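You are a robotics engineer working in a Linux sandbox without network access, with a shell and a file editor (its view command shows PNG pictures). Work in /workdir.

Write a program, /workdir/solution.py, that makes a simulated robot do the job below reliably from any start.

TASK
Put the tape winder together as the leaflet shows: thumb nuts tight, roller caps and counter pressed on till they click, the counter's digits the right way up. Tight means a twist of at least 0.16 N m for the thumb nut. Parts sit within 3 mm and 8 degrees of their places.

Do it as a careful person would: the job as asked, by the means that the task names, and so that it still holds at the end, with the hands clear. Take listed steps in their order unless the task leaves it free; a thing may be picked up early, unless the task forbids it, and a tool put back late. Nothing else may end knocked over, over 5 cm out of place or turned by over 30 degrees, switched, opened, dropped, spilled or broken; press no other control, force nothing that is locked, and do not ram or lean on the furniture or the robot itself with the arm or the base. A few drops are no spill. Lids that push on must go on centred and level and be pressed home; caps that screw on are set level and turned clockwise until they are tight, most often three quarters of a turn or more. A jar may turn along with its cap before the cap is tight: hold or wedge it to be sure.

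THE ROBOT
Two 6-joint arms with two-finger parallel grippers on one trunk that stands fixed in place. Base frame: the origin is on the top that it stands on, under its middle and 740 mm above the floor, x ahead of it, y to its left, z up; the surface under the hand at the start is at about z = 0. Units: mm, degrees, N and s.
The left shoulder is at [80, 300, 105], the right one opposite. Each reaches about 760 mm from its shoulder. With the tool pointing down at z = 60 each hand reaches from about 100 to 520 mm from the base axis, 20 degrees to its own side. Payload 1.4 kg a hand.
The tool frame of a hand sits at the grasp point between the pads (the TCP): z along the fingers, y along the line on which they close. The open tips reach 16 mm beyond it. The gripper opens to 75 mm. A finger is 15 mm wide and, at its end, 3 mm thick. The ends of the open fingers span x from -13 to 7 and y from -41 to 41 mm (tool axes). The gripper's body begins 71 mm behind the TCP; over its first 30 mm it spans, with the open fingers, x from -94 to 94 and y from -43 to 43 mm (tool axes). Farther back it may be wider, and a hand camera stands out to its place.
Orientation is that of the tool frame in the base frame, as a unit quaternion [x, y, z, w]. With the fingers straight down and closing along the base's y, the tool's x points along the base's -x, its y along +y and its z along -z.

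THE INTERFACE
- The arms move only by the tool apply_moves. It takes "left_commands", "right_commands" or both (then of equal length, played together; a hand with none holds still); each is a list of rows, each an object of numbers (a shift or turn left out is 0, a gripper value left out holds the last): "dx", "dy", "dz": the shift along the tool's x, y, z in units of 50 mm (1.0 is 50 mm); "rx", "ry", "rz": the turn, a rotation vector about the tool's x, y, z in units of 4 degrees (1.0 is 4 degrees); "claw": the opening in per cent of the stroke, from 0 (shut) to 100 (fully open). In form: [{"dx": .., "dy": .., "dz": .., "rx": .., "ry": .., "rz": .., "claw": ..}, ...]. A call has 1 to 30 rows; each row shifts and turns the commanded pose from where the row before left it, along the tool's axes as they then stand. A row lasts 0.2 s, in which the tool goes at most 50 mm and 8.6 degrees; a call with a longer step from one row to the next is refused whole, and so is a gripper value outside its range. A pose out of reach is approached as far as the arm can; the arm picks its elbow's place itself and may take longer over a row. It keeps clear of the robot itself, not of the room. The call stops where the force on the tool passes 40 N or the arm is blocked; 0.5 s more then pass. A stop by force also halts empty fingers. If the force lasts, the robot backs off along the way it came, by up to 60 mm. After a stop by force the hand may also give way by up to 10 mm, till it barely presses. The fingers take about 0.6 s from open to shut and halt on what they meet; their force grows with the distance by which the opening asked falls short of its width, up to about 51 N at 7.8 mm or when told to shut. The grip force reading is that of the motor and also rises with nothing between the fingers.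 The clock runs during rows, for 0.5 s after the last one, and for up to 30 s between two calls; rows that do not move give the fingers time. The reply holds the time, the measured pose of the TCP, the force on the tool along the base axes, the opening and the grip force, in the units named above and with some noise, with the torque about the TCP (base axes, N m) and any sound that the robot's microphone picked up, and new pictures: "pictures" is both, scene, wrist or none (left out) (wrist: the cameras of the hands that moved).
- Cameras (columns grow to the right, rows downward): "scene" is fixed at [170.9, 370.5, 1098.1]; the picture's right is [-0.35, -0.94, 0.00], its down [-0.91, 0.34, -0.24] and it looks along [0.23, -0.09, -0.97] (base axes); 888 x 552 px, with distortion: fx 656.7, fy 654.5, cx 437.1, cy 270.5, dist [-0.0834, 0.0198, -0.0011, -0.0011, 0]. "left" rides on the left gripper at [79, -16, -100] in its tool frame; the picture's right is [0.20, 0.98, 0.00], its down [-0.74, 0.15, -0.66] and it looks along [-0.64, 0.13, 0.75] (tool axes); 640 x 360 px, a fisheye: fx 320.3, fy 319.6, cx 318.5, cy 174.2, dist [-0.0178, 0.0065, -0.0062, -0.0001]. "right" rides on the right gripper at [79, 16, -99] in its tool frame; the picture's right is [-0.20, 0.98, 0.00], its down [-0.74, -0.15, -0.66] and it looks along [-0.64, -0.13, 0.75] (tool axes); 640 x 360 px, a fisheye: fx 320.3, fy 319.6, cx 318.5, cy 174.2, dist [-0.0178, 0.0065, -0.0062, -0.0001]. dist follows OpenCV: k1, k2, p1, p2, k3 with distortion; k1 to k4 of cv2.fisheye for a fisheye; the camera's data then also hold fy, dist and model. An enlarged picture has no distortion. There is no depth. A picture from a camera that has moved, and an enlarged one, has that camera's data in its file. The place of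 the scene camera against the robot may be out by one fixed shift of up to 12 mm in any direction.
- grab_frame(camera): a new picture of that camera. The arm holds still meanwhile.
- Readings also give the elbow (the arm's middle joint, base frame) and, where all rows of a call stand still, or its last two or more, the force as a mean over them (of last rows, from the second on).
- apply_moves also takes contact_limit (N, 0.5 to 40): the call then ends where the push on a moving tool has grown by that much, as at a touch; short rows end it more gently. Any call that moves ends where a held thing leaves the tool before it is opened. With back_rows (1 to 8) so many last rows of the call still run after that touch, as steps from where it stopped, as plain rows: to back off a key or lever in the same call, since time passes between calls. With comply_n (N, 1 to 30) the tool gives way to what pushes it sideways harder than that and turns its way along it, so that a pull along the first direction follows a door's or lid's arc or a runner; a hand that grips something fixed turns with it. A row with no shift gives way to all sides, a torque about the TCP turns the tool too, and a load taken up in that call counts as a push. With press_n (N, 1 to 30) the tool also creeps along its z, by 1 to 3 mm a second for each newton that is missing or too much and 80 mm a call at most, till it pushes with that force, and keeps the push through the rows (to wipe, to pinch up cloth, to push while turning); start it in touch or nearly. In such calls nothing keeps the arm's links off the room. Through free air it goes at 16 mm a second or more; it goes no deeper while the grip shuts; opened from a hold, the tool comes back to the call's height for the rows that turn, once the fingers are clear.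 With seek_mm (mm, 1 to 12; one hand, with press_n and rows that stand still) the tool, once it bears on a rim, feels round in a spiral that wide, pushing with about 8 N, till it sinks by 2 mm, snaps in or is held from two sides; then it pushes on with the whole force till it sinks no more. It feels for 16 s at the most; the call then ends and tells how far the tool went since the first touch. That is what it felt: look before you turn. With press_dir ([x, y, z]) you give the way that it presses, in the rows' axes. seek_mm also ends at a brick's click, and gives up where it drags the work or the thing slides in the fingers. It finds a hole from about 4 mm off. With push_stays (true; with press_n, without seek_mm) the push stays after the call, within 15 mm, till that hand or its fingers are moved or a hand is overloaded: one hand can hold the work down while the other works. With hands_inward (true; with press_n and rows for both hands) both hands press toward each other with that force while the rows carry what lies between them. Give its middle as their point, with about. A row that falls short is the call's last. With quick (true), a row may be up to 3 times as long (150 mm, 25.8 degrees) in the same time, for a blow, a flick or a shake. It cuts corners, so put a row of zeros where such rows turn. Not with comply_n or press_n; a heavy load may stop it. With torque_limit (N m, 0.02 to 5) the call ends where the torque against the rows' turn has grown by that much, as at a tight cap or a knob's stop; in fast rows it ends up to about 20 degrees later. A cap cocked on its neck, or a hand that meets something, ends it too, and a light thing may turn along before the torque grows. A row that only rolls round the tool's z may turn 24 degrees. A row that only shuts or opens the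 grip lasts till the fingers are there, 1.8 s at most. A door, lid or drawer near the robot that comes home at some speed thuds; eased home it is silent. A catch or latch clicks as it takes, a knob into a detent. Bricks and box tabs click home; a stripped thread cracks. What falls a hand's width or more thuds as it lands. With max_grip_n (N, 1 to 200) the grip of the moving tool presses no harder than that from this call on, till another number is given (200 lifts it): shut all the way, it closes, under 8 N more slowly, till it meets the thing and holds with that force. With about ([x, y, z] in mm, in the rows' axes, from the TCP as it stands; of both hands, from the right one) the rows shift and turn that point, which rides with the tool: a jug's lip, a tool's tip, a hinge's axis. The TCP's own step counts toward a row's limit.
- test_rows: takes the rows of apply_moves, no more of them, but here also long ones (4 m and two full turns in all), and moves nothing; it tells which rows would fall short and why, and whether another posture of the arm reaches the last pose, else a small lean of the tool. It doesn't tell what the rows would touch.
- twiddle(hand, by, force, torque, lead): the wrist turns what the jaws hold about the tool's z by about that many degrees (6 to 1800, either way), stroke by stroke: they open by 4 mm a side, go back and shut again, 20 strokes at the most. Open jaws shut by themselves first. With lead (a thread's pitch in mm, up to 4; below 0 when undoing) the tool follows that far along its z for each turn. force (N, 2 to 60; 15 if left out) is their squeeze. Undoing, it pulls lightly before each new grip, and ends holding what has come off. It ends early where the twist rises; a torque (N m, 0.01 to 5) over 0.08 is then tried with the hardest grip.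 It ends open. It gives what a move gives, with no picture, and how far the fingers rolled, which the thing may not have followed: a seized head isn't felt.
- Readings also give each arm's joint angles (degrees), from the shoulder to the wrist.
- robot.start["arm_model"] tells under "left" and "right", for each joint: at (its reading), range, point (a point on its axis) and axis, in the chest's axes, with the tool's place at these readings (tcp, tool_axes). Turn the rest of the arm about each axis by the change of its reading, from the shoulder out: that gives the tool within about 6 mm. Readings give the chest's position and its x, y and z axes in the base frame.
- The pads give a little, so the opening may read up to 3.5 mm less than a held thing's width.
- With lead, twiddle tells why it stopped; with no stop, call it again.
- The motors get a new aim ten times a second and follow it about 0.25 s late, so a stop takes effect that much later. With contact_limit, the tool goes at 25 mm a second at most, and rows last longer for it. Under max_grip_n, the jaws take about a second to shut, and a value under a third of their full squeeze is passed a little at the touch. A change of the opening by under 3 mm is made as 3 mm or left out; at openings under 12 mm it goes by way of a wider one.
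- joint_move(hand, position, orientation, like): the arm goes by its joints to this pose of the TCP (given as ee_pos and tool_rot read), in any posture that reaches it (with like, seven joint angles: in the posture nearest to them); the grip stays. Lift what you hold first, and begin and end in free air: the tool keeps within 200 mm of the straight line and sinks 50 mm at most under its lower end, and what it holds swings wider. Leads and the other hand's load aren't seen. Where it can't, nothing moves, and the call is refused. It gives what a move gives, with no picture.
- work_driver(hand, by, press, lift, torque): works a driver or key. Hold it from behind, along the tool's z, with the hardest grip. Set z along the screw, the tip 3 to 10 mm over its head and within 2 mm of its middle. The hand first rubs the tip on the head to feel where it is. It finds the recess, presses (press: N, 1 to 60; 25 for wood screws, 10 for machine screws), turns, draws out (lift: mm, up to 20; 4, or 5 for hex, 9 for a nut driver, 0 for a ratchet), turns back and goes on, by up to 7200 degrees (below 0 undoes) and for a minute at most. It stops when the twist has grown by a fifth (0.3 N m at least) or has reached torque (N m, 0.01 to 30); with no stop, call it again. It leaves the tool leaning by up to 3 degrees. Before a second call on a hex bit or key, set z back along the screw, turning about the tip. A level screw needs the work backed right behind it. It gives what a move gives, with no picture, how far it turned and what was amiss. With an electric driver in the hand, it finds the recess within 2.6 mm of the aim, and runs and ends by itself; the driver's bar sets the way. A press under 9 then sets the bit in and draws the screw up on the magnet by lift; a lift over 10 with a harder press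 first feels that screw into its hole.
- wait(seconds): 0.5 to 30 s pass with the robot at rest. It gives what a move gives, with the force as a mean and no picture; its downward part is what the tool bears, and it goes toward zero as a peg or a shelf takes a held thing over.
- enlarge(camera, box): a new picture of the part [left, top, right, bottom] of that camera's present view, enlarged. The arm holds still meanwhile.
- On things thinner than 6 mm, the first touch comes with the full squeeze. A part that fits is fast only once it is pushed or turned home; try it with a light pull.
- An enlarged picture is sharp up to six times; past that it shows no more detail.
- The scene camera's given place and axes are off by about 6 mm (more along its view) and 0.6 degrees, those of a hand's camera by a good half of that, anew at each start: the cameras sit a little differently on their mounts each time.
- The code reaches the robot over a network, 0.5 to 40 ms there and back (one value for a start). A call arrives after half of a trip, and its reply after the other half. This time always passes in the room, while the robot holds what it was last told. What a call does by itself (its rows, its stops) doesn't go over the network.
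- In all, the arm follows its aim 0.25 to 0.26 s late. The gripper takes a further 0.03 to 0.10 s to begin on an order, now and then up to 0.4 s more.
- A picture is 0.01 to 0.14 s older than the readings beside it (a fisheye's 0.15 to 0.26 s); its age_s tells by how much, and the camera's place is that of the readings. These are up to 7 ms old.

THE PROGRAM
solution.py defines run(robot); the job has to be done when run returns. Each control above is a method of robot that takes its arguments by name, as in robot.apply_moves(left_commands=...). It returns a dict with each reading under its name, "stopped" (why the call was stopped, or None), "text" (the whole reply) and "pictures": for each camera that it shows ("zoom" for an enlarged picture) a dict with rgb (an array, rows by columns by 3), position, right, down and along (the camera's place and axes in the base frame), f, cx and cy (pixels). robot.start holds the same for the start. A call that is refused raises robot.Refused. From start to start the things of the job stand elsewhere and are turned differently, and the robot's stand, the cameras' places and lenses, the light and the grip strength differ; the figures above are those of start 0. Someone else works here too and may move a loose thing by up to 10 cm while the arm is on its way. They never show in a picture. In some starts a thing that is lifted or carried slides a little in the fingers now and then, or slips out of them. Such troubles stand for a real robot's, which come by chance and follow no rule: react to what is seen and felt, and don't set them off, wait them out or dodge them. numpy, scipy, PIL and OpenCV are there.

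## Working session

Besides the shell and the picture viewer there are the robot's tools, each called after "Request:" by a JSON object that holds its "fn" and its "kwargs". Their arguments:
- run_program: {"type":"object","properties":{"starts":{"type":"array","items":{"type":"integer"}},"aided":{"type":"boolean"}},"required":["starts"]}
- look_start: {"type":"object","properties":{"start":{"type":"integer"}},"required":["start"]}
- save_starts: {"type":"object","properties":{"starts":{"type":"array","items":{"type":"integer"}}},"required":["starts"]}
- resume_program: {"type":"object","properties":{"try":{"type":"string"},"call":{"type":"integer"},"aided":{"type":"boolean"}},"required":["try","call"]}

Start 0 reads:
t: 0.0
left_ee_pos: [398.1, 294.6, 107.5]
left_tool_rot: [-0.001, 1.0, -0.005, -0.003]
left_contact_force: [-0.2, -0.4, -0.3]
left_wrist_torque: [-0.01, -0.05, -0.01]
left_finger_gap: 74.9
left_finger_force: 0.1
left_joint angles: [0.5, 24.9, 0.0, 78.1, 77.3, 89.4, 0.6]
left_elbow: [190.9, 298.9, 343.8]
right_ee_pos: [300.5, -242.7, 125.4]
right_tool_rot: [0.0, 1.0, 0.004, -0.006]
right_contact_force: [-0.3, -0.7, -0.1]
right_wrist_torque: [0.0, -0.04, 0.01]
right_finger_gap: 74.9
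right_finger_force: 0.0
right_joint angles: [11.1, 4.5, 0.0, 100.0, 76.2, 89.5, 11.1]
right_elbow: [100.0, -292.2, 368.0]
chest position: [-0.1, 0.1, 105.1]
chest axes: [[1.0, 0.0, 0.0], [0.0, 1.0, 0.0], [0.0, 0.0, 1.0]]
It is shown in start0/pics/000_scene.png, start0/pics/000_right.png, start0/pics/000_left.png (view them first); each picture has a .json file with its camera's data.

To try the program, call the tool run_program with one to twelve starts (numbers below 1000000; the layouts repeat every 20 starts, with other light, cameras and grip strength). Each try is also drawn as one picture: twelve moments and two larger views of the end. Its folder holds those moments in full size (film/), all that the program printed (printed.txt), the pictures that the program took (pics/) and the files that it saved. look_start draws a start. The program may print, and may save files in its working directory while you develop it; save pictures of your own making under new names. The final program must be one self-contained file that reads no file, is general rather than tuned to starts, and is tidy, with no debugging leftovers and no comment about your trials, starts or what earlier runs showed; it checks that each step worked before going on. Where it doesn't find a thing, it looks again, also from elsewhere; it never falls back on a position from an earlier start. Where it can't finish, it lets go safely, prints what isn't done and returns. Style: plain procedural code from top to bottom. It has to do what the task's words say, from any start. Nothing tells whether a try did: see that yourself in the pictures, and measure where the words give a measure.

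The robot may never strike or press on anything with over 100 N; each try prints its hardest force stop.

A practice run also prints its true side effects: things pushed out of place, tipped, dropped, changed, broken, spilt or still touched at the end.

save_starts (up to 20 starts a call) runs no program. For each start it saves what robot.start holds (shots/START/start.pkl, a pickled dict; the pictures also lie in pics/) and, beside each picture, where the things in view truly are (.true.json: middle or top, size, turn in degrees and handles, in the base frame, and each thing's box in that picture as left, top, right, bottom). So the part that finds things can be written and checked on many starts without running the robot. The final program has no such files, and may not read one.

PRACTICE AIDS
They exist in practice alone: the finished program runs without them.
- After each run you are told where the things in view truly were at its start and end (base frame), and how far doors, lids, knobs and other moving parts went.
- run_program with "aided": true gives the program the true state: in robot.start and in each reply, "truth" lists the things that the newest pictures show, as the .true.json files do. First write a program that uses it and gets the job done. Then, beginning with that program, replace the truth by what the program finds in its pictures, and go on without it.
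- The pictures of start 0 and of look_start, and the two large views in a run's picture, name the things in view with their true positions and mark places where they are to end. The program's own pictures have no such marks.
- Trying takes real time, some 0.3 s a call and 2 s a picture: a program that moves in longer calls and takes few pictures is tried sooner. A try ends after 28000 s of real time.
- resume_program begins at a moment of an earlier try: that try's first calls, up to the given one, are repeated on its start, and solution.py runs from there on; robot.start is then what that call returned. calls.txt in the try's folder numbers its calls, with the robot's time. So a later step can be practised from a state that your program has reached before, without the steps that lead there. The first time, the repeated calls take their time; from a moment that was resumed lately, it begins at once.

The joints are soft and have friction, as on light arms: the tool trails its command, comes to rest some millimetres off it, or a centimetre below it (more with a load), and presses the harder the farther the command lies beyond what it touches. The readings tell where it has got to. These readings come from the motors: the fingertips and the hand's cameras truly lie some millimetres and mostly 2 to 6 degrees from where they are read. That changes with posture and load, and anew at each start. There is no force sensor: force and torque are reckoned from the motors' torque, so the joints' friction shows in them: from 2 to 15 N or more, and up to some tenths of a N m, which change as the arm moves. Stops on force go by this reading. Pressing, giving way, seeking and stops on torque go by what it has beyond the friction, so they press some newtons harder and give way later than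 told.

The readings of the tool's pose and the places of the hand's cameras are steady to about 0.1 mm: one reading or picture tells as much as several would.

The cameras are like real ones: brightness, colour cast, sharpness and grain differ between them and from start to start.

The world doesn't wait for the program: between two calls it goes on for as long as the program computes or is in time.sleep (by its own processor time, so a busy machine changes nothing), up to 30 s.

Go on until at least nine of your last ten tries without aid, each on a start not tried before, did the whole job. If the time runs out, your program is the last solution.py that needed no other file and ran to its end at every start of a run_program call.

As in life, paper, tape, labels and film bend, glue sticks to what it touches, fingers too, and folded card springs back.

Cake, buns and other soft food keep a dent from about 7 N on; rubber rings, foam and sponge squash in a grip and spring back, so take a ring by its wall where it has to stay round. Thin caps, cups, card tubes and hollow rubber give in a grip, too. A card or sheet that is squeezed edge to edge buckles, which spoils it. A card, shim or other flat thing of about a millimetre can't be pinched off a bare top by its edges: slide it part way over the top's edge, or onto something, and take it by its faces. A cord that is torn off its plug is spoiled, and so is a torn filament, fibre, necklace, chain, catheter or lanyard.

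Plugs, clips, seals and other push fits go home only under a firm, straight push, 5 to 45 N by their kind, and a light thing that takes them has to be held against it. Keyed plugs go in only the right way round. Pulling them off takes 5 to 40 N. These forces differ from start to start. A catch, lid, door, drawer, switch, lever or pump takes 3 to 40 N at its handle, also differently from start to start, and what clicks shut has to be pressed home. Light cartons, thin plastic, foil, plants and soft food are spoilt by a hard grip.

```bash
cd /workdir; ls -laR . | head -50; cat start0/pics/*.json; nproc; python3 -c "import cv2,scipy,numpy;print(cv2.__version__,scipy.__version__,numpy.__version__)"
```

```text
.:
total 16
drwxr-xr-x  4 agent agent 4096 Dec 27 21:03 .
drwxr-xr-x 22 root  root  4096 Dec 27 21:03 ..
drwxr-xr-x  2 agent agent 4096 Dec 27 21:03 pics
drwxr-xr-x  3 agent agent 4096 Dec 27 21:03 start0

./pics:
total 8
drwxr-xr-x 2 agent agent 4096 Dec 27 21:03 .
drwxr-xr-x 4 agent agent 4096 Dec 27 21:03 ..

./start0:
total 12
drwxr-xr-x 3 agent agent 4096 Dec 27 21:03 .
drwxr-xr-x 4 agent agent 4096 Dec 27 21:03 ..
drwxr-xr-x 2 agent agent 4096 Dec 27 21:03 pics

./start0/pics:
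total 1180
drwxr-xr-x 2 agent agent   4096 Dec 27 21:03 .
drwxr-xr-x 3 agent agent   4096 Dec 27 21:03 ..
-rw-r--r-- 1 agent agent    271 Jan  1  1970 000_left.json
-rw-r--r-- 1 agent agent 295026 Jan  1  1970 000_left.png
-rw-r--r-- 1 agent agent    274 Jan  1  1970 000_right.json
-rw-r--r-- 1 agent agent 315540 Jan  1  1970 000_right.png
-rw-r--r-- 1 agent agent    277 Jan  1  1970 000_scene.json
-rw-r--r-- 1 agent agent 566971 Jan  1  1970 000_scene.png
{"position": [318.8, 278.7, 206.4], "right": [-0.2064, 0.9784, -0.008], "down": [0.7426, 0.1619, 0.6498], "along": [0.6372, 0.1282, -0.76], "f": 320.3, "cx": 318.5, "cy": 174.2, "fy": 319.6, "dist": [-0.0178, 0.0065, -0.0062, -0.0001], "model": "fisheye", "age_s": 0.188}{"position": [221.8, -227.2, 226.4], "right": [0.2019, 0.9794, 0.004], "down": [0.7473, -0.1567, 0.6457], "along": [0.6331, -0.1273, -0.7635], "f": 320.3, "cx": 318.5, "cy": 174.2, "fy": 319.6, "dist": [-0.0178, 0.0065, -0.0062, -0.0001], "model": "fisheye", "age_s": 0.161}{"position": [170.9, 370.5, 1098.1], "right": [-0.3533, -0.9355, 0.0], "down": [-0.9071, 0.3425, -0.2445], "along": [0.2287, -0.0864, -0.9697], "f": 656.7, "cx": 437.1, "cy": 270.5, "fy": 654.5, "dist": [-0.0834, 0.0198, -0.0011, -0.0011, 0], "model": "radial", "age_s": 0.065}2
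4.12.0 1.16.1 2.3.5
```

View /workdir/start0/pics/000_scene.png

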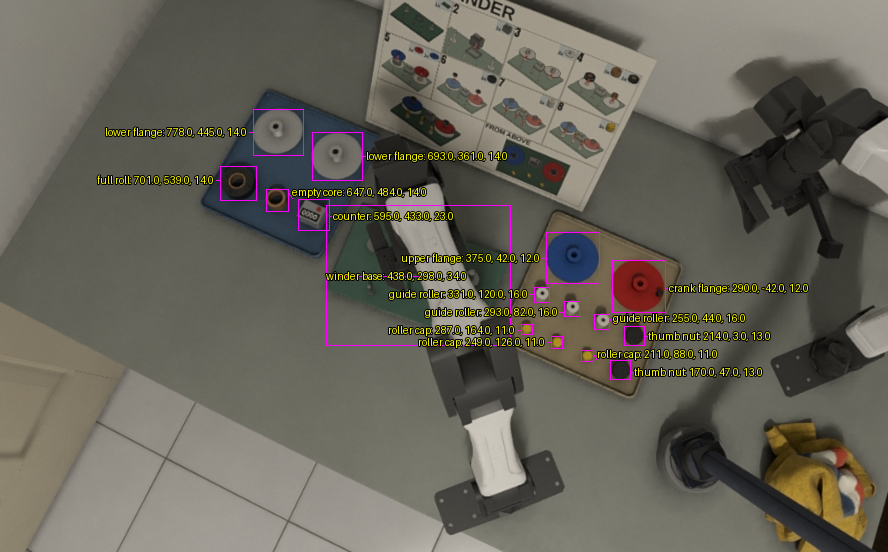

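View /workdir/start0/pics/000_right.png

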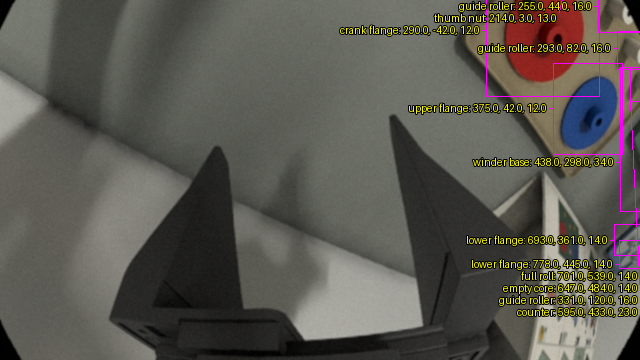

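View /workdir/start0/pics/000_left.png

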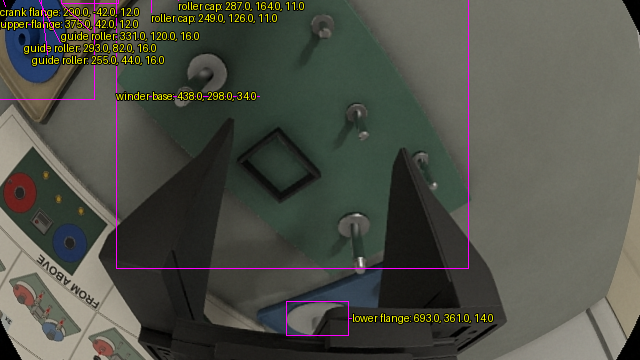

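Request:
{"fn": "save_starts", "kwargs": {"starts": [0,1,2,3,4,5,6,7,8,9,10,11,12,13,14,15,16,17,18,19]}}

```text
shots/0: start.pkl, pics/000_scene.true.json, pics/000_right.true.json, pics/000_left.true.json
shots/1: start.pkl, pics/000_scene.true.json, pics/000_right.true.json, pics/000_left.true.json
shots/2: start.pkl, pics/000_scene.true.json, pics/000_right.true.json, pics/000_left.true.json
shots/3: start.pkl, pics/000_scene.true.json, pics/000_right.true.json, pics/000_left.true.json
shots/4: start.pkl, pics/000_scene.true.json, pics/000_right.true.json, pics/000_left.true.json
shots/5: start.pkl, pics/000_scene.true.json, pics/000_right.true.json, pics/000_left.true.json
shots/6: start.pkl, pics/000_scene.true.json, pics/000_right.true.json, pics/000_left.true.json
shots/7: start.pkl, pics/000_scene.true.json, pics/000_right.true.json, pics/000_left.true.json
shots/8: start.pkl, pics/000_scene.true.json, pics/000_right.true.json, pics/000_left.true.json
shots/9: start.pkl, pics/000_scene.true.json, pics/000_right.true.json, pics/000_left.true.json
shots/10: start.pkl, pics/000_scene.true.json, pics/000_right.true.json, pics/000_left.true.json
shots/11: start.pkl, pics/000_scene.true.json, pics/000_right.true.json, pics/000_left.true.json
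shots/12: start.pkl, pics/000_scene.true.json, pics/000_right.true.json, pics/000_left.true.json
shots/13: start.pkl, pics/000_scene.true.json, pics/000_right.true.json, pics/000_left.true.json
shots/14: start.pkl, pics/000_scene.true.json, pics/000_right.true.json, pics/000_left.true.json
shots/15: start.pkl, pics/000_scene.true.json, pics/000_right.true.json, pics/000_left.true.json
shots/16: start.pkl, pics/000_scene.true.json, pics/000_right.true.json, pics/000_left.true.json
shots/17: start.pkl, pics/000_scene.true.json, pics/000_right.true.json, pics/000_left.true.json
shots/18: start.pkl, pics/000_scene.true.json, pics/000_right.true.json, pics/000_left.true.json
shots/19: start.pkl, pics/000_scene.true.json, pics/000_right.true.json, pics/000_left.true.json
```

Request:
{"fn": "look_start", "kwargs": {"start": 1}}

```text
t: 0.0
left_ee_pos: [160.7, 541.0, 128.7]
left_tool_rot: [-0.002, 1.0, 0.004, -0.001]
left_contact_force: [0.4, 0.1, 0.0]
left_wrist_torque: [-0.02, 0.01, -0.01]
left_finger_gap: 75.0
left_finger_force: 0.1
left_joint angles: [-58.9, 1.7, 0.0, 102.1, 76.0, 90.3, -58.7]
left_elbow: [75.1, 324.0, 369.0]
right_ee_pos: [298.3, -241.2, 177.1]
right_tool_rot: [0.006, 0.972, 0.067, 0.226]
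right_contact_force: [0.9, -0.7, 0.0]
right_wrist_torque: [0.02, 0.01, 0.0]
right_finger_gap: 75.0
right_finger_force: 0.1
right_joint angles: [10.0, -20.3, 0.0, 110.9, 62.2, 87.2, 11.4]
right_elbow: [-10.8, -312.0, 353.0]
chest position: [0.0, 0.1, 105.1]
chest axes: [[1.0, 0.0, 0.0], [0.0, 1.0, 0.0], [0.0, 0.0, 1.0]]
pictures: runs/002_start1/pics/000_scene.png, runs/002_start1/pics/000_right.png, runs/002_start1/pics/000_left.png
```

```bash
cd /workdir; cat shots/0/pics/000_scene.true.json; echo; python3 -c "
import pickle
d=pickle.load(open('shots/0/start.pkl','rb'))
for k,v in d.items():
    if k!='pictures': print(k,v)
for k,v in d['pictures'].items(): print(k,{a:(b if a!='rgb' else b.shape) for a,b in v.items()})
"
python3 -c "
from PIL import Image
for j in range(5):
    W=Image.new('RGB',(1776,1104))
    for i in range(4):
        W.paste(Image.open(f'shots/{j*4+i}/pics/000_scene.png'),((i%2)*888,(i//2)*552))
    W.save(f'pics/ov{j}.png')
"
```

```text
{"time_s": 0.0, "things": [{"name": "winder base", "centre": [438.0, 298.0, 34.0], "size": [270.0, 160.0, 67.0], "yaw": -131.0, "tilt": 0, "foot_top_z": [0.0, 67.0], "box": [326, 205, 510, 345]}, {"name": "lower flange", "centre": [778.0, 445.0, 14.0], "size": [90.0, 90.0, 20.0], "yaw": -135.0, "tilt": 0, "foot_top_z": [4.0, 24.0], "box": [253, 109, 303, 155]}, {"name": "lower flange", "centre": [693.0, 361.0, 14.0], "size": [90.0, 90.0, 20.0], "yaw": -135.0, "tilt": 0, "foot_top_z": [4.0, 24.0], "box": [312, 132, 362, 180]}, {"name": "full roll", "centre": [701.0, 539.0, 14.0], "size": [58.0, 58.0, 20.0], "yaw": -135.0, "tilt": 0, "foot_top_z": [4.0, 24.0], "box": [220, 166, 256, 200]}, {"name": "upper flange", "centre": [375.0, 42.0, 12.0], "size": [90.0, 90.0, 16.0], "yaw": -135.0, "tilt": 0, "foot_top_z": [4.0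, 20.0], "box": [546, 232, 599, 283]}, {"name": "empty core", "centre": [647.0, 484.0, 14.0], "size": [34.0, 34.0, 20.0], "yaw": -135.0, "tilt": 0, "foot_top_z": [4.0, 24.0], "box": [266, 189, 288, 211]}, {"name": "crank flange", "centre": [290.0, -42.0, 12.0], "size": [90.0, 90.0, 16.0], "yaw": -135.0, "tilt": 0, "foot_top_z": [4.0, 20.0], "box": [612, 260, 665, 312]}, {"name": "guide roller", "centre": [331.0, 120.0, 16.0], "size": [20.0, 20.0, 24.0], "yaw": -135.0, "tilt": 0, "foot_top_z": [4.0, 28.0], "box": [534, 287, 549, 302]}, {"name": "guide roller", "centre": [293.0, 82.0, 16.0], "size": [20.0, 20.0, 24.0], "yaw": -135.0, "tilt": 0, "foot_top_z": [4.0, 28.0], "box": [564, 301, 579, 316]}, {"name": "guide roller", "centre": [255.0, 44.0, 16.0], "size": [20.0, 20.0, 24.0], "yaw": -135.0, "tilt": 0, "foot_top_z": [4.0, 28.0], "box": [594, 314, 609, 329]}, {"name": "thumb nut", "centre": [170.0, 47.0, 13.0], "size": [30.0, 30.0, 18.0], "yaw": 135.0, "tilt": 0, "foot_top_z": [4.0, 22.0], "box": [610, 360, 630, 379]}, {"name": "thumb nut", "centre": [214.0, 3.0, 13.0], "size": [30.0, 30.0, 18.0], "yaw": 135.0, "tilt": 0, "foot_top_z": [4.0, 22.0], "box": [624, 326, 644, 345]}, {"name": "roller cap", "centre": [287.0, 164.0, 11.0], "size": [16.0, 16.0, 14.0], "yaw": 135.0, "tilt": 0, "foot_top_z": [4.0, 18.0], "box": [521, 324, 532, 334]}, {"name": "roller cap", "centre": [249.0, 126.0, 11.0], "size": [16.0, 16.0, 14.0], "yaw": 135.0, "tilt": 0, "foot_top_z": [4.0, 18.0], "box": [551, 336, 562, 348]}, {"name": "roller cap", "centre": [211.0, 88.0, 11.0], "size": [16.0, 16.0, 14.0], "yaw": 135.0, "tilt": 0, "foot_top_z": [4.0, 18.0], "box": [581, 350, 593, 361]}, {"name": "counter", "centre": [595.0, 433.0, 23.0], "size": [40.0, 32.0, 37.0], "yaw": -135.0, "tilt": 0, "foot_top_z":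 [4.0, 41.0], "box": [298, 199, 329, 230]}]}
stopped None
text t: 0.0
left_ee_pos: [398.1, 294.6, 107.5]
left_tool_rot: [-0.001, 1.0, -0.005, -0.003]
left_contact_force: [-0.2, -0.4, -0.3]
left_wrist_torque: [-0.01, -0.05, -0.01]
left_finger_gap: 74.9
left_finger_force: 0.1
left_joint angles: [0.5, 24.9, 0.0, 78.1, 77.3, 89.4, 0.6]
left_elbow: [190.9, 298.9, 343.8]
right_ee_pos: [300.5, -242.7, 125.4]
right_tool_rot: [0.0, 1.0, 0.004, -0.006]
right_contact_force: [-0.3, -0.7, -0.1]
right_wrist_torque: [0.0, -0.04, 0.01]
right_finger_gap: 74.9
right_finger_force: 0.0
right_joint angles: [11.1, 4.5, 0.0, 100.0, 76.2, 89.5, 11.1]
right_elbow: [100.0, -292.2, 368.0]
chest position: [-0.1, 0.1, 105.1]
chest axes: [[1.0, 0.0, 0.0], [0.0, 1.0, 0.0], [0.0, 0.0, 1.0]]
t 0.0
left_ee_pos [398.1, 294.6, 107.5]
left_tool_rot [-0.001, 1.0, -0.005, -0.003]
left_contact_force [-0.2, -0.4, -0.3]
left_wrist_torque [-0.01, -0.05, -0.01]
left_finger_gap 74.9
left_finger_force 0.1
left_joint angles [0.5, 24.9, 0.0, 78.1, 77.3, 89.4, 0.6]
left_elbow [190.9, 298.9, 343.8]
right_ee_pos [300.5, -242.7, 125.4]
right_tool_rot [0.0, 1.0, 0.004, -0.006]
right_contact_force [-0.3, -0.7, -0.1]
right_wrist_torque [0.0, -0.04, 0.01]
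right_finger_gap 74.9
right_finger_force 0.0
right_joint angles [11.1, 4.5, 0.0, 100.0, 76.2, 89.5, 11.1]
right_elbow [100.0, -292.2, 368.0]
chest position [-0.1, 0.1, 105.1]
chest axes [[1.0, 0.0, 0.0], [0.0, 1.0, 0.0], [0.0, 0.0, 1.0]]
arm_model {'left': {'at': [0.52, 24.95, 0.0, 78.12, 77.27, 89.41, 0.64], 'range': [[-148.0, 173.0], [-88.0, 118.0], [0.0, 0.0], [2.0, 175.0], [-88.0, 88.0], [2.0, 178.0], [-118.0, 118.0]], 'point': [[60.0, 300.0, -40.9], [80.0, 299.8, 0.0], [80.0, 299.8, 0.0], [191.3, 298.8, 239.4], [443.5, 296.5, 242.5], [482.6, 296.2, 168.2], [442.9, 296.2, 133.2]], 'axis': [[0.0, 0.0, -1.0], [0.0091, 1.0, 0.0], [0.0, 0.0, 0.0], [0.0091, 1.0, 0.0], [0.0091, 1.0, 0.0], [0.9999, -0.0091, -0.0058], [0.0059, 0.0102, 0.9999]], 'slides': [False, False, False, False, False, False, False], 'tcp': [398.1, 294.7, 2.4], 'tool_axes': [[-1.0, -0.0022, 0.0059], [-0.0022, 0.9999, -0.0102], [-0.0059, -0.0102, -0.9999]]}, 'right': {'at': [11.12, 4.46, 0.0, 99.99, 76.16, 89.51, 11.15], 'range': [[-148.0, 173.0], [-88.0, 118.0], [0.0, 0.0], [2.0, 175.0], [-88.0, 88.0], [2.0, 178.0], [-118.0, 118.0]], 'point': [[60.0, -300.0, -40.9], [79.6, -296.1, 0.0], [79.6, -296.1, 0.0], [99.8, -292.2, 263.2], [347.3, -243.5, 260.2], [385.2, -236.1, 185.8], [346.1, -243.5, 150.9]], 'axis': [[0.0, 0.0, 1.0], [-0.1929, 0.9812, 0.0], [0.0, 0.0, 0.0], [-0.1929, 0.9812, 0.0], [-0.1929, 0.9812, 0.0], [-0.9812, -0.1929, 0.0108], [-0.0122, 0.0062, -0.9999]], 'slides': [False, False, False, False, False, False, False], 'tcp': [300.5, -242.6, 20.4], 'tool_axes': [[-0.9999, 0.0005, 0.0122], [0.0006, 1.0, 0.0062], [-0.0122, 0.0062, -0.9999]]}}
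scene {'position': array([ 170.9,  370.5, 1098.1]), 'right': array([-0.3533, -0.9355,  0.    ]), 'down': array([-0.9071,  0.3425, -0.2445]), 'along': array([ 0.2287, -0.0864, -0.9697]), 'f': 656.7, 'cx': 437.1, 'cy': 270.5, 'fy': 654.5, 'dist': array([-0.0834,  0.0198, -0.0011, -0.0011,  0.    ]), 'model': 'radial', 'age_s': 0.065, 'rgb': (552, 888, 3)}
right {'position': array([ 221.8, -227.2,  226.4]), 'right': array([0.2019, 0.9794, 0.004 ]), 'down': array([ 0.7473, -0.1567,  0.6457]), 'along': array([ 0.6331, -0.1273, -0.7635]), 'f': 320.3, 'cx': 318.5, 'cy': 174.2, 'fy': 319.6, 'dist': array([-0.0178,  0.0065, -0.0062, -0.0001]), 'model': 'fisheye', 'age_s': 0.161, 'rgb': (360, 640, 3)}
left {'position': array([318.8, 278.7, 206.4]), 'right': array([-0.2064,  0.9784, -0.008 ]), 'down': array([0.7426, 0.1619, 0.6498]), 'along': array([ 0.6372,  0.1282, -0.76  ]), 'f': 320.3, 'cx': 318.5, 'cy': 174.2, 'fy': 319.6, 'dist': array([-0.0178,  0.0065, -0.0062, -0.0001]), 'model': 'fisheye', 'age_s': 0.188, 'rgb': (360, 640, 3)}
```

View /workdir/pics/ov0.png

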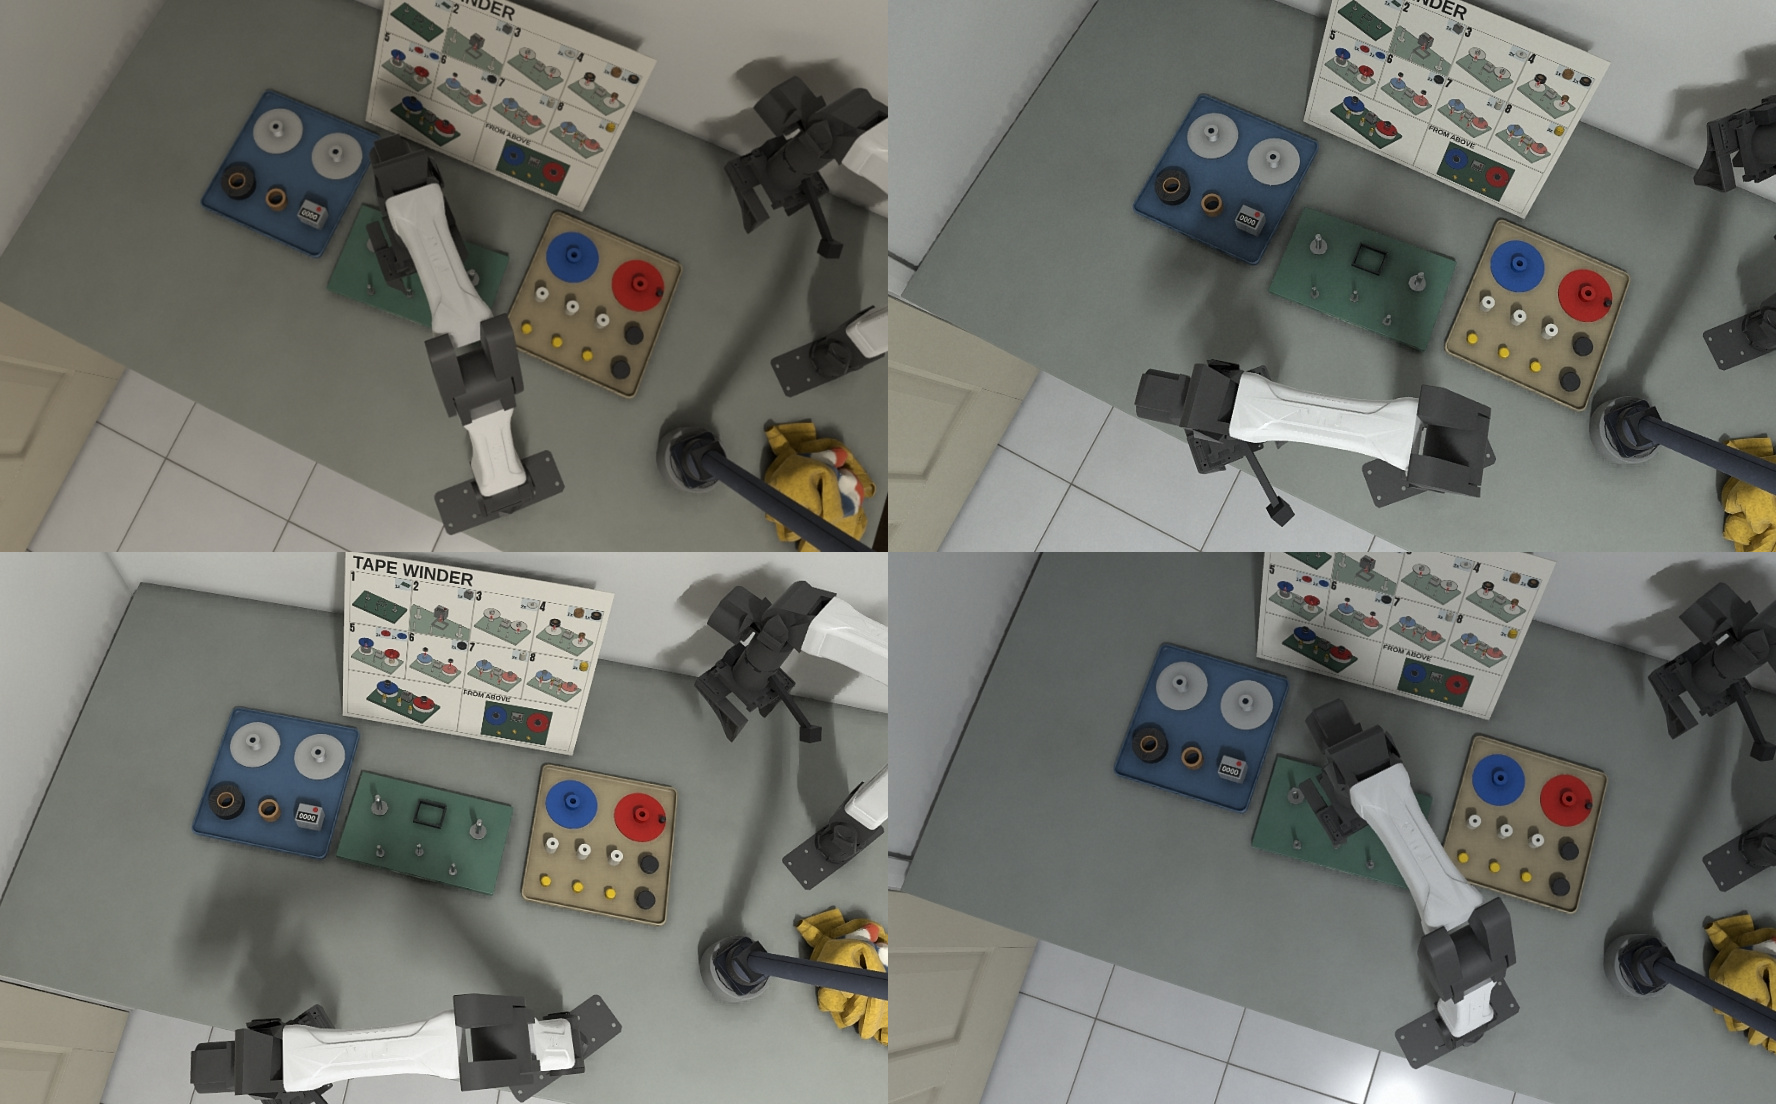

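View /workdir/runs/002_start1/pics/000_scene.png

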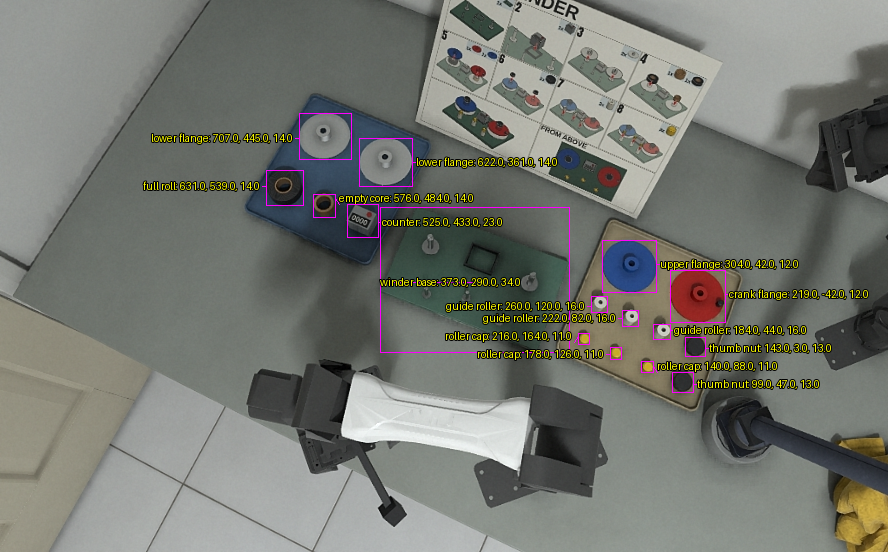

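```bash
cd /workdir; python3 -c "
from PIL import Image
W=Image.new('RGB',(592*4,368*4))
for i in range(16):
    W.paste(Image.open(f'shots/{4+i}/pics/000_scene.png').resize((592,368),Image.LANCZOS),((i%4)*592,(i//4)*368))
W.save(f'pics/ovall.png')
import json,pickle
for s in range(20):
    t=json.load(open(f'shots/{s}/pics/000_scene.true.json'))['things']
    d=pickle.load(open(f'shots/{s}/start.pkl','rb'))
    print(s,d['left_ee_pos'],d['right_ee_pos'],d['pictures']['scene']['position'])
    print('   ',' | '.join(f\"{x['name'][:7]} {x['centre'][0]:.0f},{x['centre'][1]:.0f} y{x['yaw']:.0f}\" for x in t if x['name'] in ('winder base','lower flange','full roll','counter','thumb nut','crank flange')), len(t))
"
```

```text
0 [398.1, 294.6, 107.5] [300.5, -242.7, 125.4] [ 170.9  370.5 1098.1]
    winder  438,298 y-131 | lower f 778,445 y-135 | lower f 693,361 y-135 | full ro 701,539 y-135 | crank f 290,-42 y-135 | thumb n 170,47 y135 | thumb n 214,3 y135 | counter 595,433 y-135 16
1 [160.7, 541.0, 128.7] [298.3, -241.2, 177.1] [  82.   453.7 1087. ]
    winder  373,290 y-131 | lower f 707,445 y-135 | lower f 622,361 y-135 | full ro 631,539 y-135 | crank f 219,-42 y-135 | thumb n 99,47 y135 | thumb n 143,3 y135 | counter 525,433 y-135 16
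2 [189.8, 629.8, 118.5] [300.0, -242.3, 125.9] [ 127.3  484.1 1131.1]
    winder  470,282 y-138 | lower f 778,445 y-135 | lower f 693,361 y-135 | full ro 701,539 y-135 | crank f 290,-42 y-135 | thumb n 170,47 y135 | thumb n 214,3 y135 | counter 595,433 y-135 16
3 [394.5, 294.6, 121.2] [300.3, -242.0, 125.4] [ 277.7  428.5 1111. ]
    winder  433,311 y-133 | lower f 778,445 y-135 | lower f 693,361 y-135 | full ro 701,539 y-135 | crank f 290,-42 y-135 | thumb n 170,47 y135 | thumb n 214,3 y135 | counter 595,433 y-135 16
4 [397.6, 294.5, 127.4] [300.3, -241.7, 125.7] [  85.7  271.5 1061.9]
    winder  423,244 y-140 | lower f 742,410 y-135 | lower f 658,325 y-135 | full ro 666,503 y-135 | crank f 255,-78 y-135 | thumb n 134,11 y135 | thumb n 178,-33 y135 | counter 560,397 y-135 16
5 [396.3, 294.2, 120.5] [299.6, -242.0, 125.6] [  76.6  272.  1075.3]
    winder  445,289 y-134 | lower f 778,445 y-135 | lower f 693,361 y-135 | full ro 701,539 y-135 | crank f 290,-42 y-135 | thumb n 170,47 y135 | thumb n 214,3 y135 | counter 595,433 y-135 16
6 [397.2, 294.4, 119.9] [299.5, -241.3, 125.7] [  69.2  369.8 1047.6]
    winder  411,275 y-135 | lower f 742,410 y-135 | lower f 658,325 y-135 | full ro 666,503 y-135 | crank f 255,-78 y-135 | thumb n 134,11 y135 | thumb n 178,-33 y135 | counter 560,397 y-135 16
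7 [159.7, 540.2, 125.4] [301.8, -241.6, 182.0] [ 207.7  572.7 1081. ]
    winder  379,283 y-136 | lower f 707,445 y-135 | lower f 622,361 y-135 | full ro 631,539 y-135 | crank f 219,-42 y-135 | thumb n 99,47 y135 | thumb n 143,3 y135 | counter 525,433 y-135 16
8 [398.9, 294.7, 119.9] [299.4, -242.1, 126.2] [ 323.1  472.  1108.1]
    winder  444,296 y-141 | lower f 778,445 y-135 | lower f 693,361 y-135 | full ro 701,539 y-135 | crank f 290,-42 y-135 | thumb n 170,47 y135 | thumb n 214,3 y135 | counter 595,433 y-135 16
9 [397.2, 295.0, 121.0] [299.7, -242.9, 126.0] [575.  967.4 797.1]
    winder  447,295 y-138 | lower f 778,445 y-135 | lower f 693,361 y-135 | full ro 701,539 y-135 | crank f 290,-42 y-135 | thumb n 170,47 y135 | thumb n 214,3 y135 | counter 595,433 y-135 16
10 [399.8, 294.6, 107.2] [299.2, -242.8, 126.7] [ -17.2  389.4 1380.3]
    winder  419,243 y-135 | lower f 742,410 y-135 | lower f 658,325 y-135 | full ro 666,503 y-135 | crank f 259,-90 y-137 | thumb n 141,2 y133 | thumb n 184,-43 y133 | counter 560,397 y-135 16
11 [161.4, 539.5, 125.1] [302.4, -241.7, 181.6] [  80.   447.6 1083.4]
    winder  404,274 y-133 | lower f 707,445 y-135 | lower f 622,361 y-135 | full ro 631,539 y-135 | crank f 219,-42 y-135 | thumb n 99,47 y135 | thumb n 143,3 y135 | counter 525,433 y-135 16
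12 [397.9, 294.9, 130.6] [299.6, -242.3, 125.3] [520.  907.  872.1]
    winder  430,302 y-134 | lower f 778,445 y-135 | lower f 693,361 y-135 | full ro 701,539 y-135 | crank f 290,-42 y-135 | thumb n 170,47 y135 | thumb n 214,3 y135 | counter 595,433 y-135 16
13 [189.4, 629.8, 116.5] [300.5, -242.1, 182.1] [ 111.8  583.3 1098.3]
    winder  418,322 y-133 | lower f 742,481 y-135 | lower f 658,396 y-135 | full ro 666,574 y-135 | crank f 241,-5 y-138 | thumb n 126,90 y132 | thumb n 167,44 y132 | counter 560,468 y-135 16
14 [399.3, 294.4, 112.4] [299.9, -242.5, 125.4] [  60.   280.2 1067.9]
    winder  443,295 y-128 | lower f 778,445 y-135 | lower f 693,361 y-135 | full ro 701,539 y-135 | crank f 290,-42 y-135 | thumb n 170,47 y135 | thumb n 214,3 y135 | counter 595,433 y-135 16
15 [394.4, 294.3, 120.8] [298.9, -242.0, 125.5] [ -23.4  370.9 1405.5]
    winder  435,291 y-133 | lower f 778,445 y-135 | lower f 693,361 y-135 | full ro 701,539 y-135 | crank f 290,-42 y-135 | thumb n 170,47 y135 | thumb n 214,3 y135 | counter 595,433 y-135 16
16 [398.5, 294.8, 108.4] [299.3, -242.5, 126.0] [  82.   311.4 1075.2]
    winder  438,285 y-135 | lower f 778,445 y-135 | lower f 693,361 y-135 | full ro 701,539 y-135 | crank f 290,-42 y-135 | thumb n 170,47 y135 | thumb n 214,3 y135 | counter 595,433 y-135 16
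17 [399.0, 294.7, 120.1] [299.7, -241.9, 125.6] [-495.8  158.6  450.5]
    winder  442,289 y-131 | lower f 778,445 y-135 | lower f 693,361 y-135 | full ro 701,539 y-135 | crank f 272,-37 y-140 | thumb n 159,61 y130 | thumb n 200,14 y130 | counter 595,433 y-135 16
18 [188.2, 629.6, 115.0] [301.2, -242.1, 182.0] [ 385.1 1059.7  767.5]
    winder  390,282 y-137 | lower f 707,445 y-135 | lower f 622,361 y-135 | full ro 631,539 y-135 | crank f 219,-42 y-135 | thumb n 99,47 y135 | thumb n 143,3 y135 | counter 525,433 y-135 16
19 [397.0, 295.3, 134.1] [300.9, -241.8, 181.6] [ -75.8  502.1 1368.1]
    winder  392,275 y-136 | lower f 707,445 y-135 | lower f 622,361 y-135 | full ro 631,539 y-135 | crank f 219,-42 y-135 | thumb n 99,47 y135 | thumb n 143,3 y135 | counter 525,433 y-135 16
```

View /workdir/pics/ovall.png

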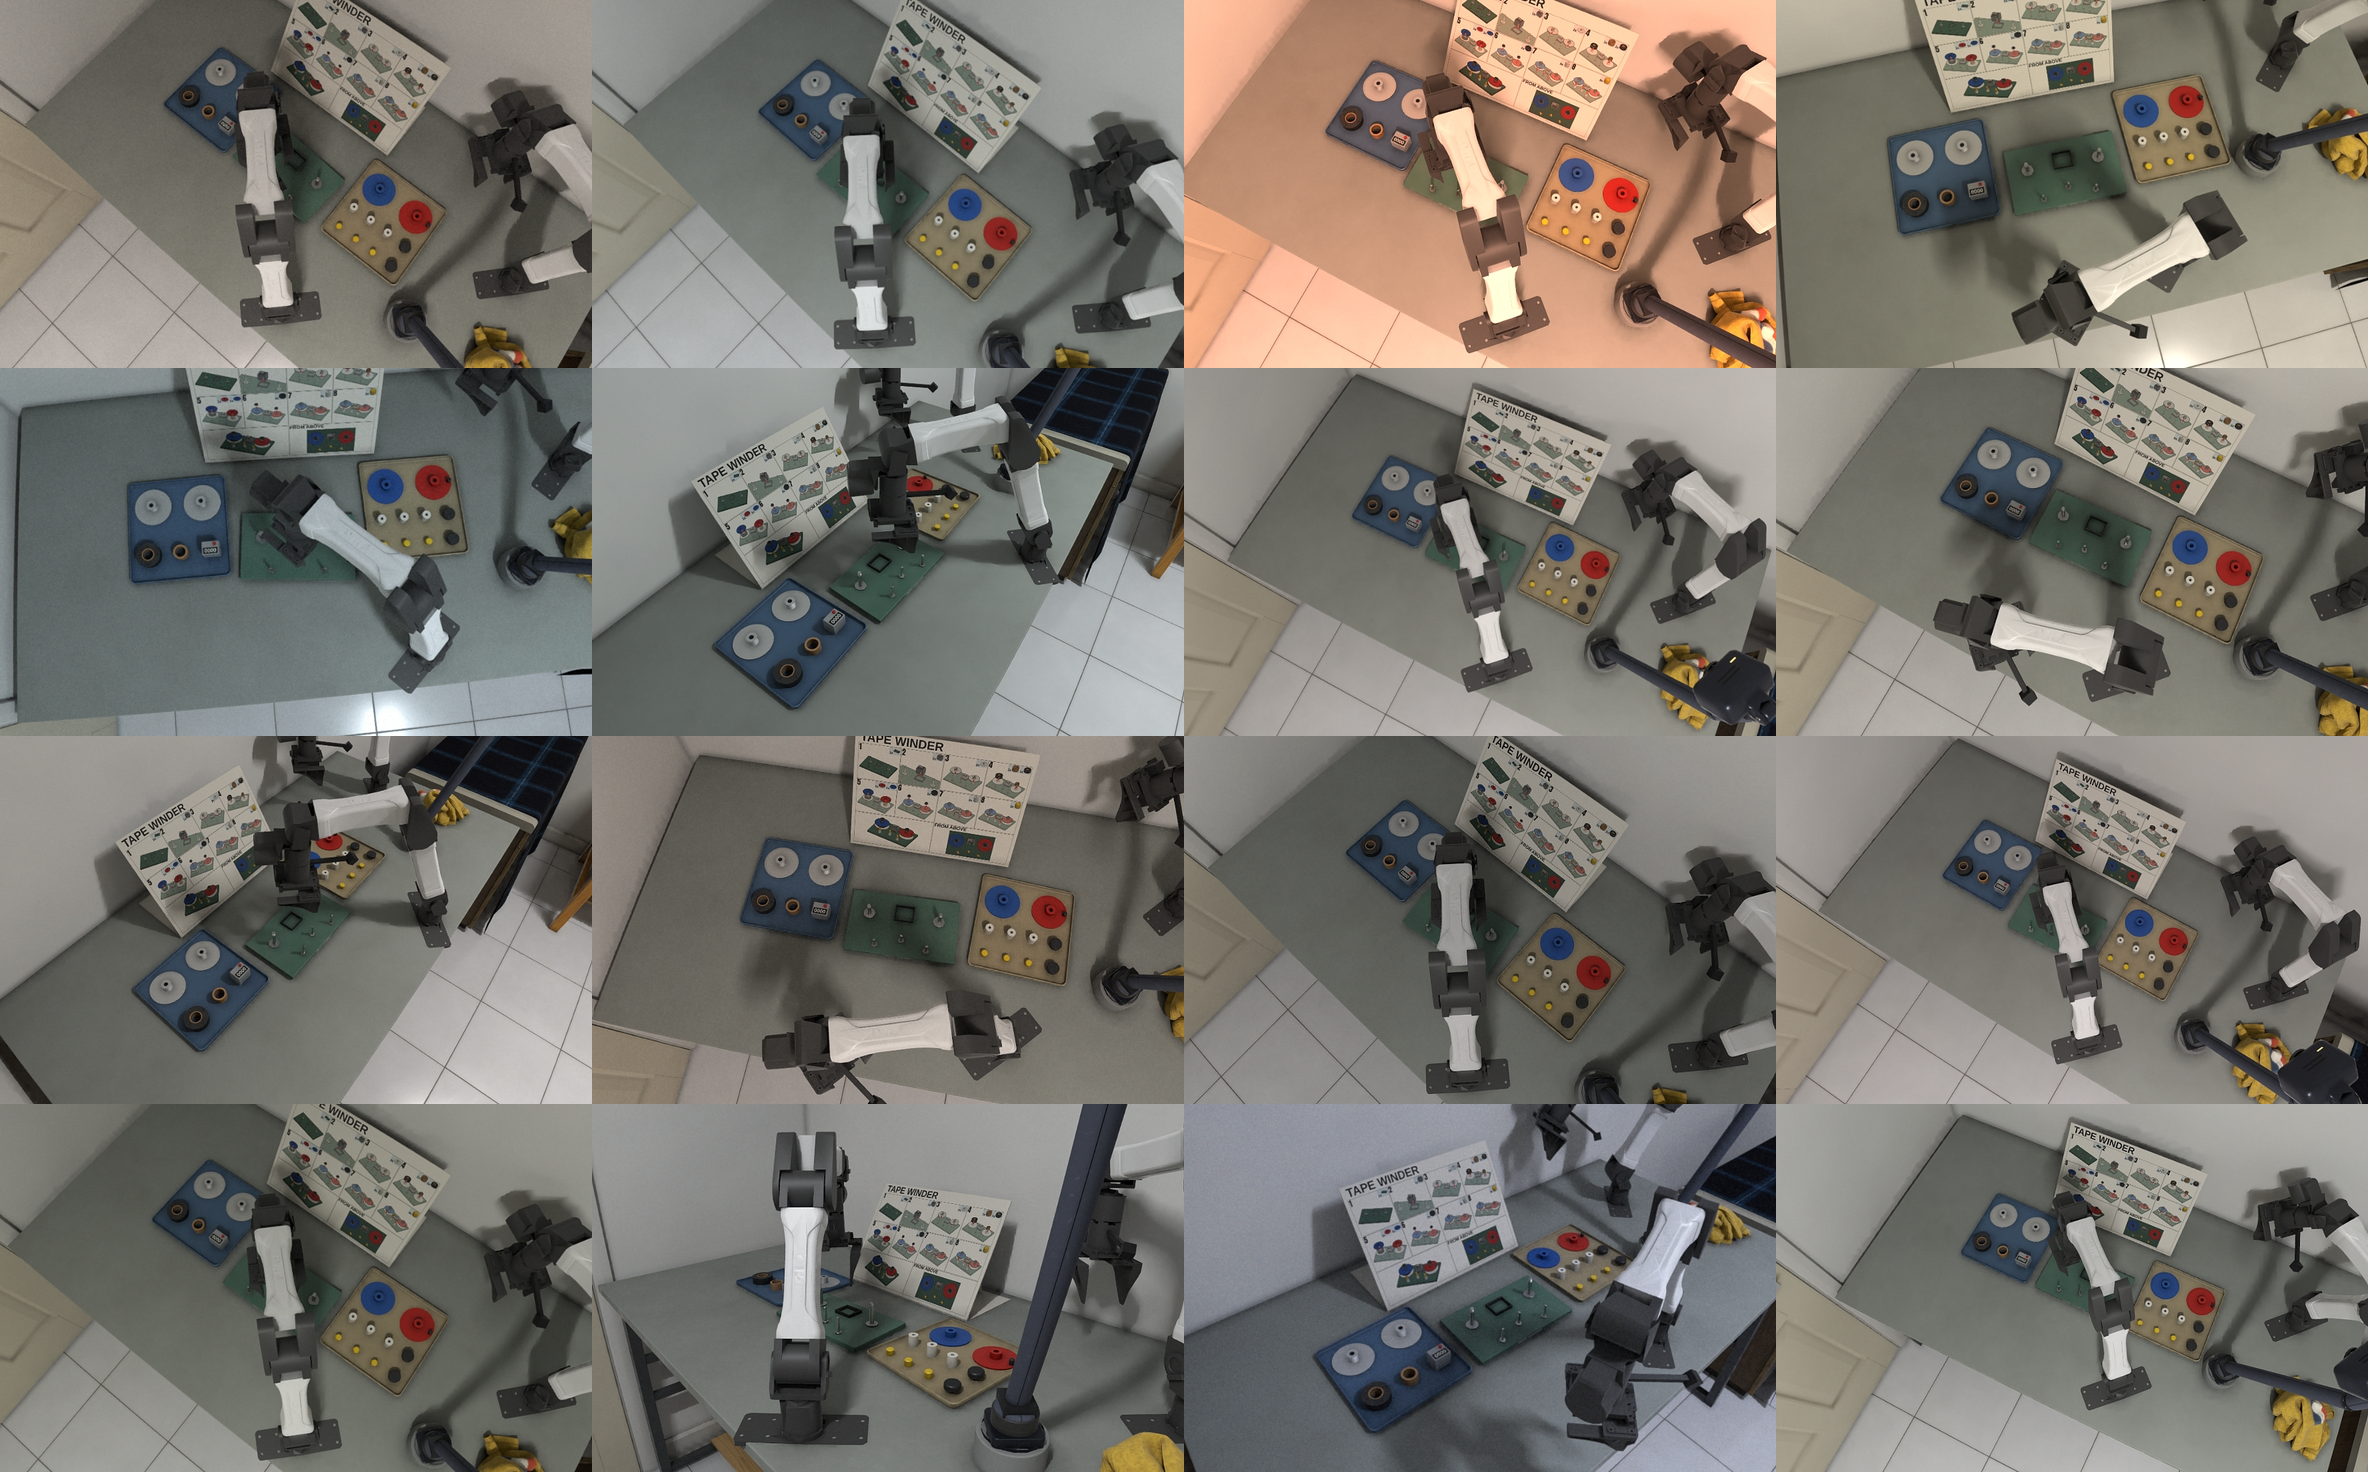

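```bash
cd /workdir; cat > solution.py <<'E'
import numpy as np
from PIL import Image
def run(robot):
    boxes={'leaf':[335,0,625,210],'l1':[340,10,480,110],'l2':[470,20,620,130],'l3':[335,75,480,180],'l4':[455,90,605,205],
     'base':[330,210,520,345],'blue':[185,150,365,310],'tan':[515,205,685,380],'cnt':[285,240,335,285]}
    for k,b in boxes.items():
        r=robot.enlarge(camera='scene',box=b)
        p=r['pictures']['zoom']
        print(k,{a:(v if a!='rgb' else v.shape) for a,v in p.items()})
        Image.fromarray(p['rgb']).save(f'z_{k}.png')
    print(r.keys(), r['text'])
    print([m for m in dir(robot) if not m.startswith('_')])
E
```

```text
(no output)
```

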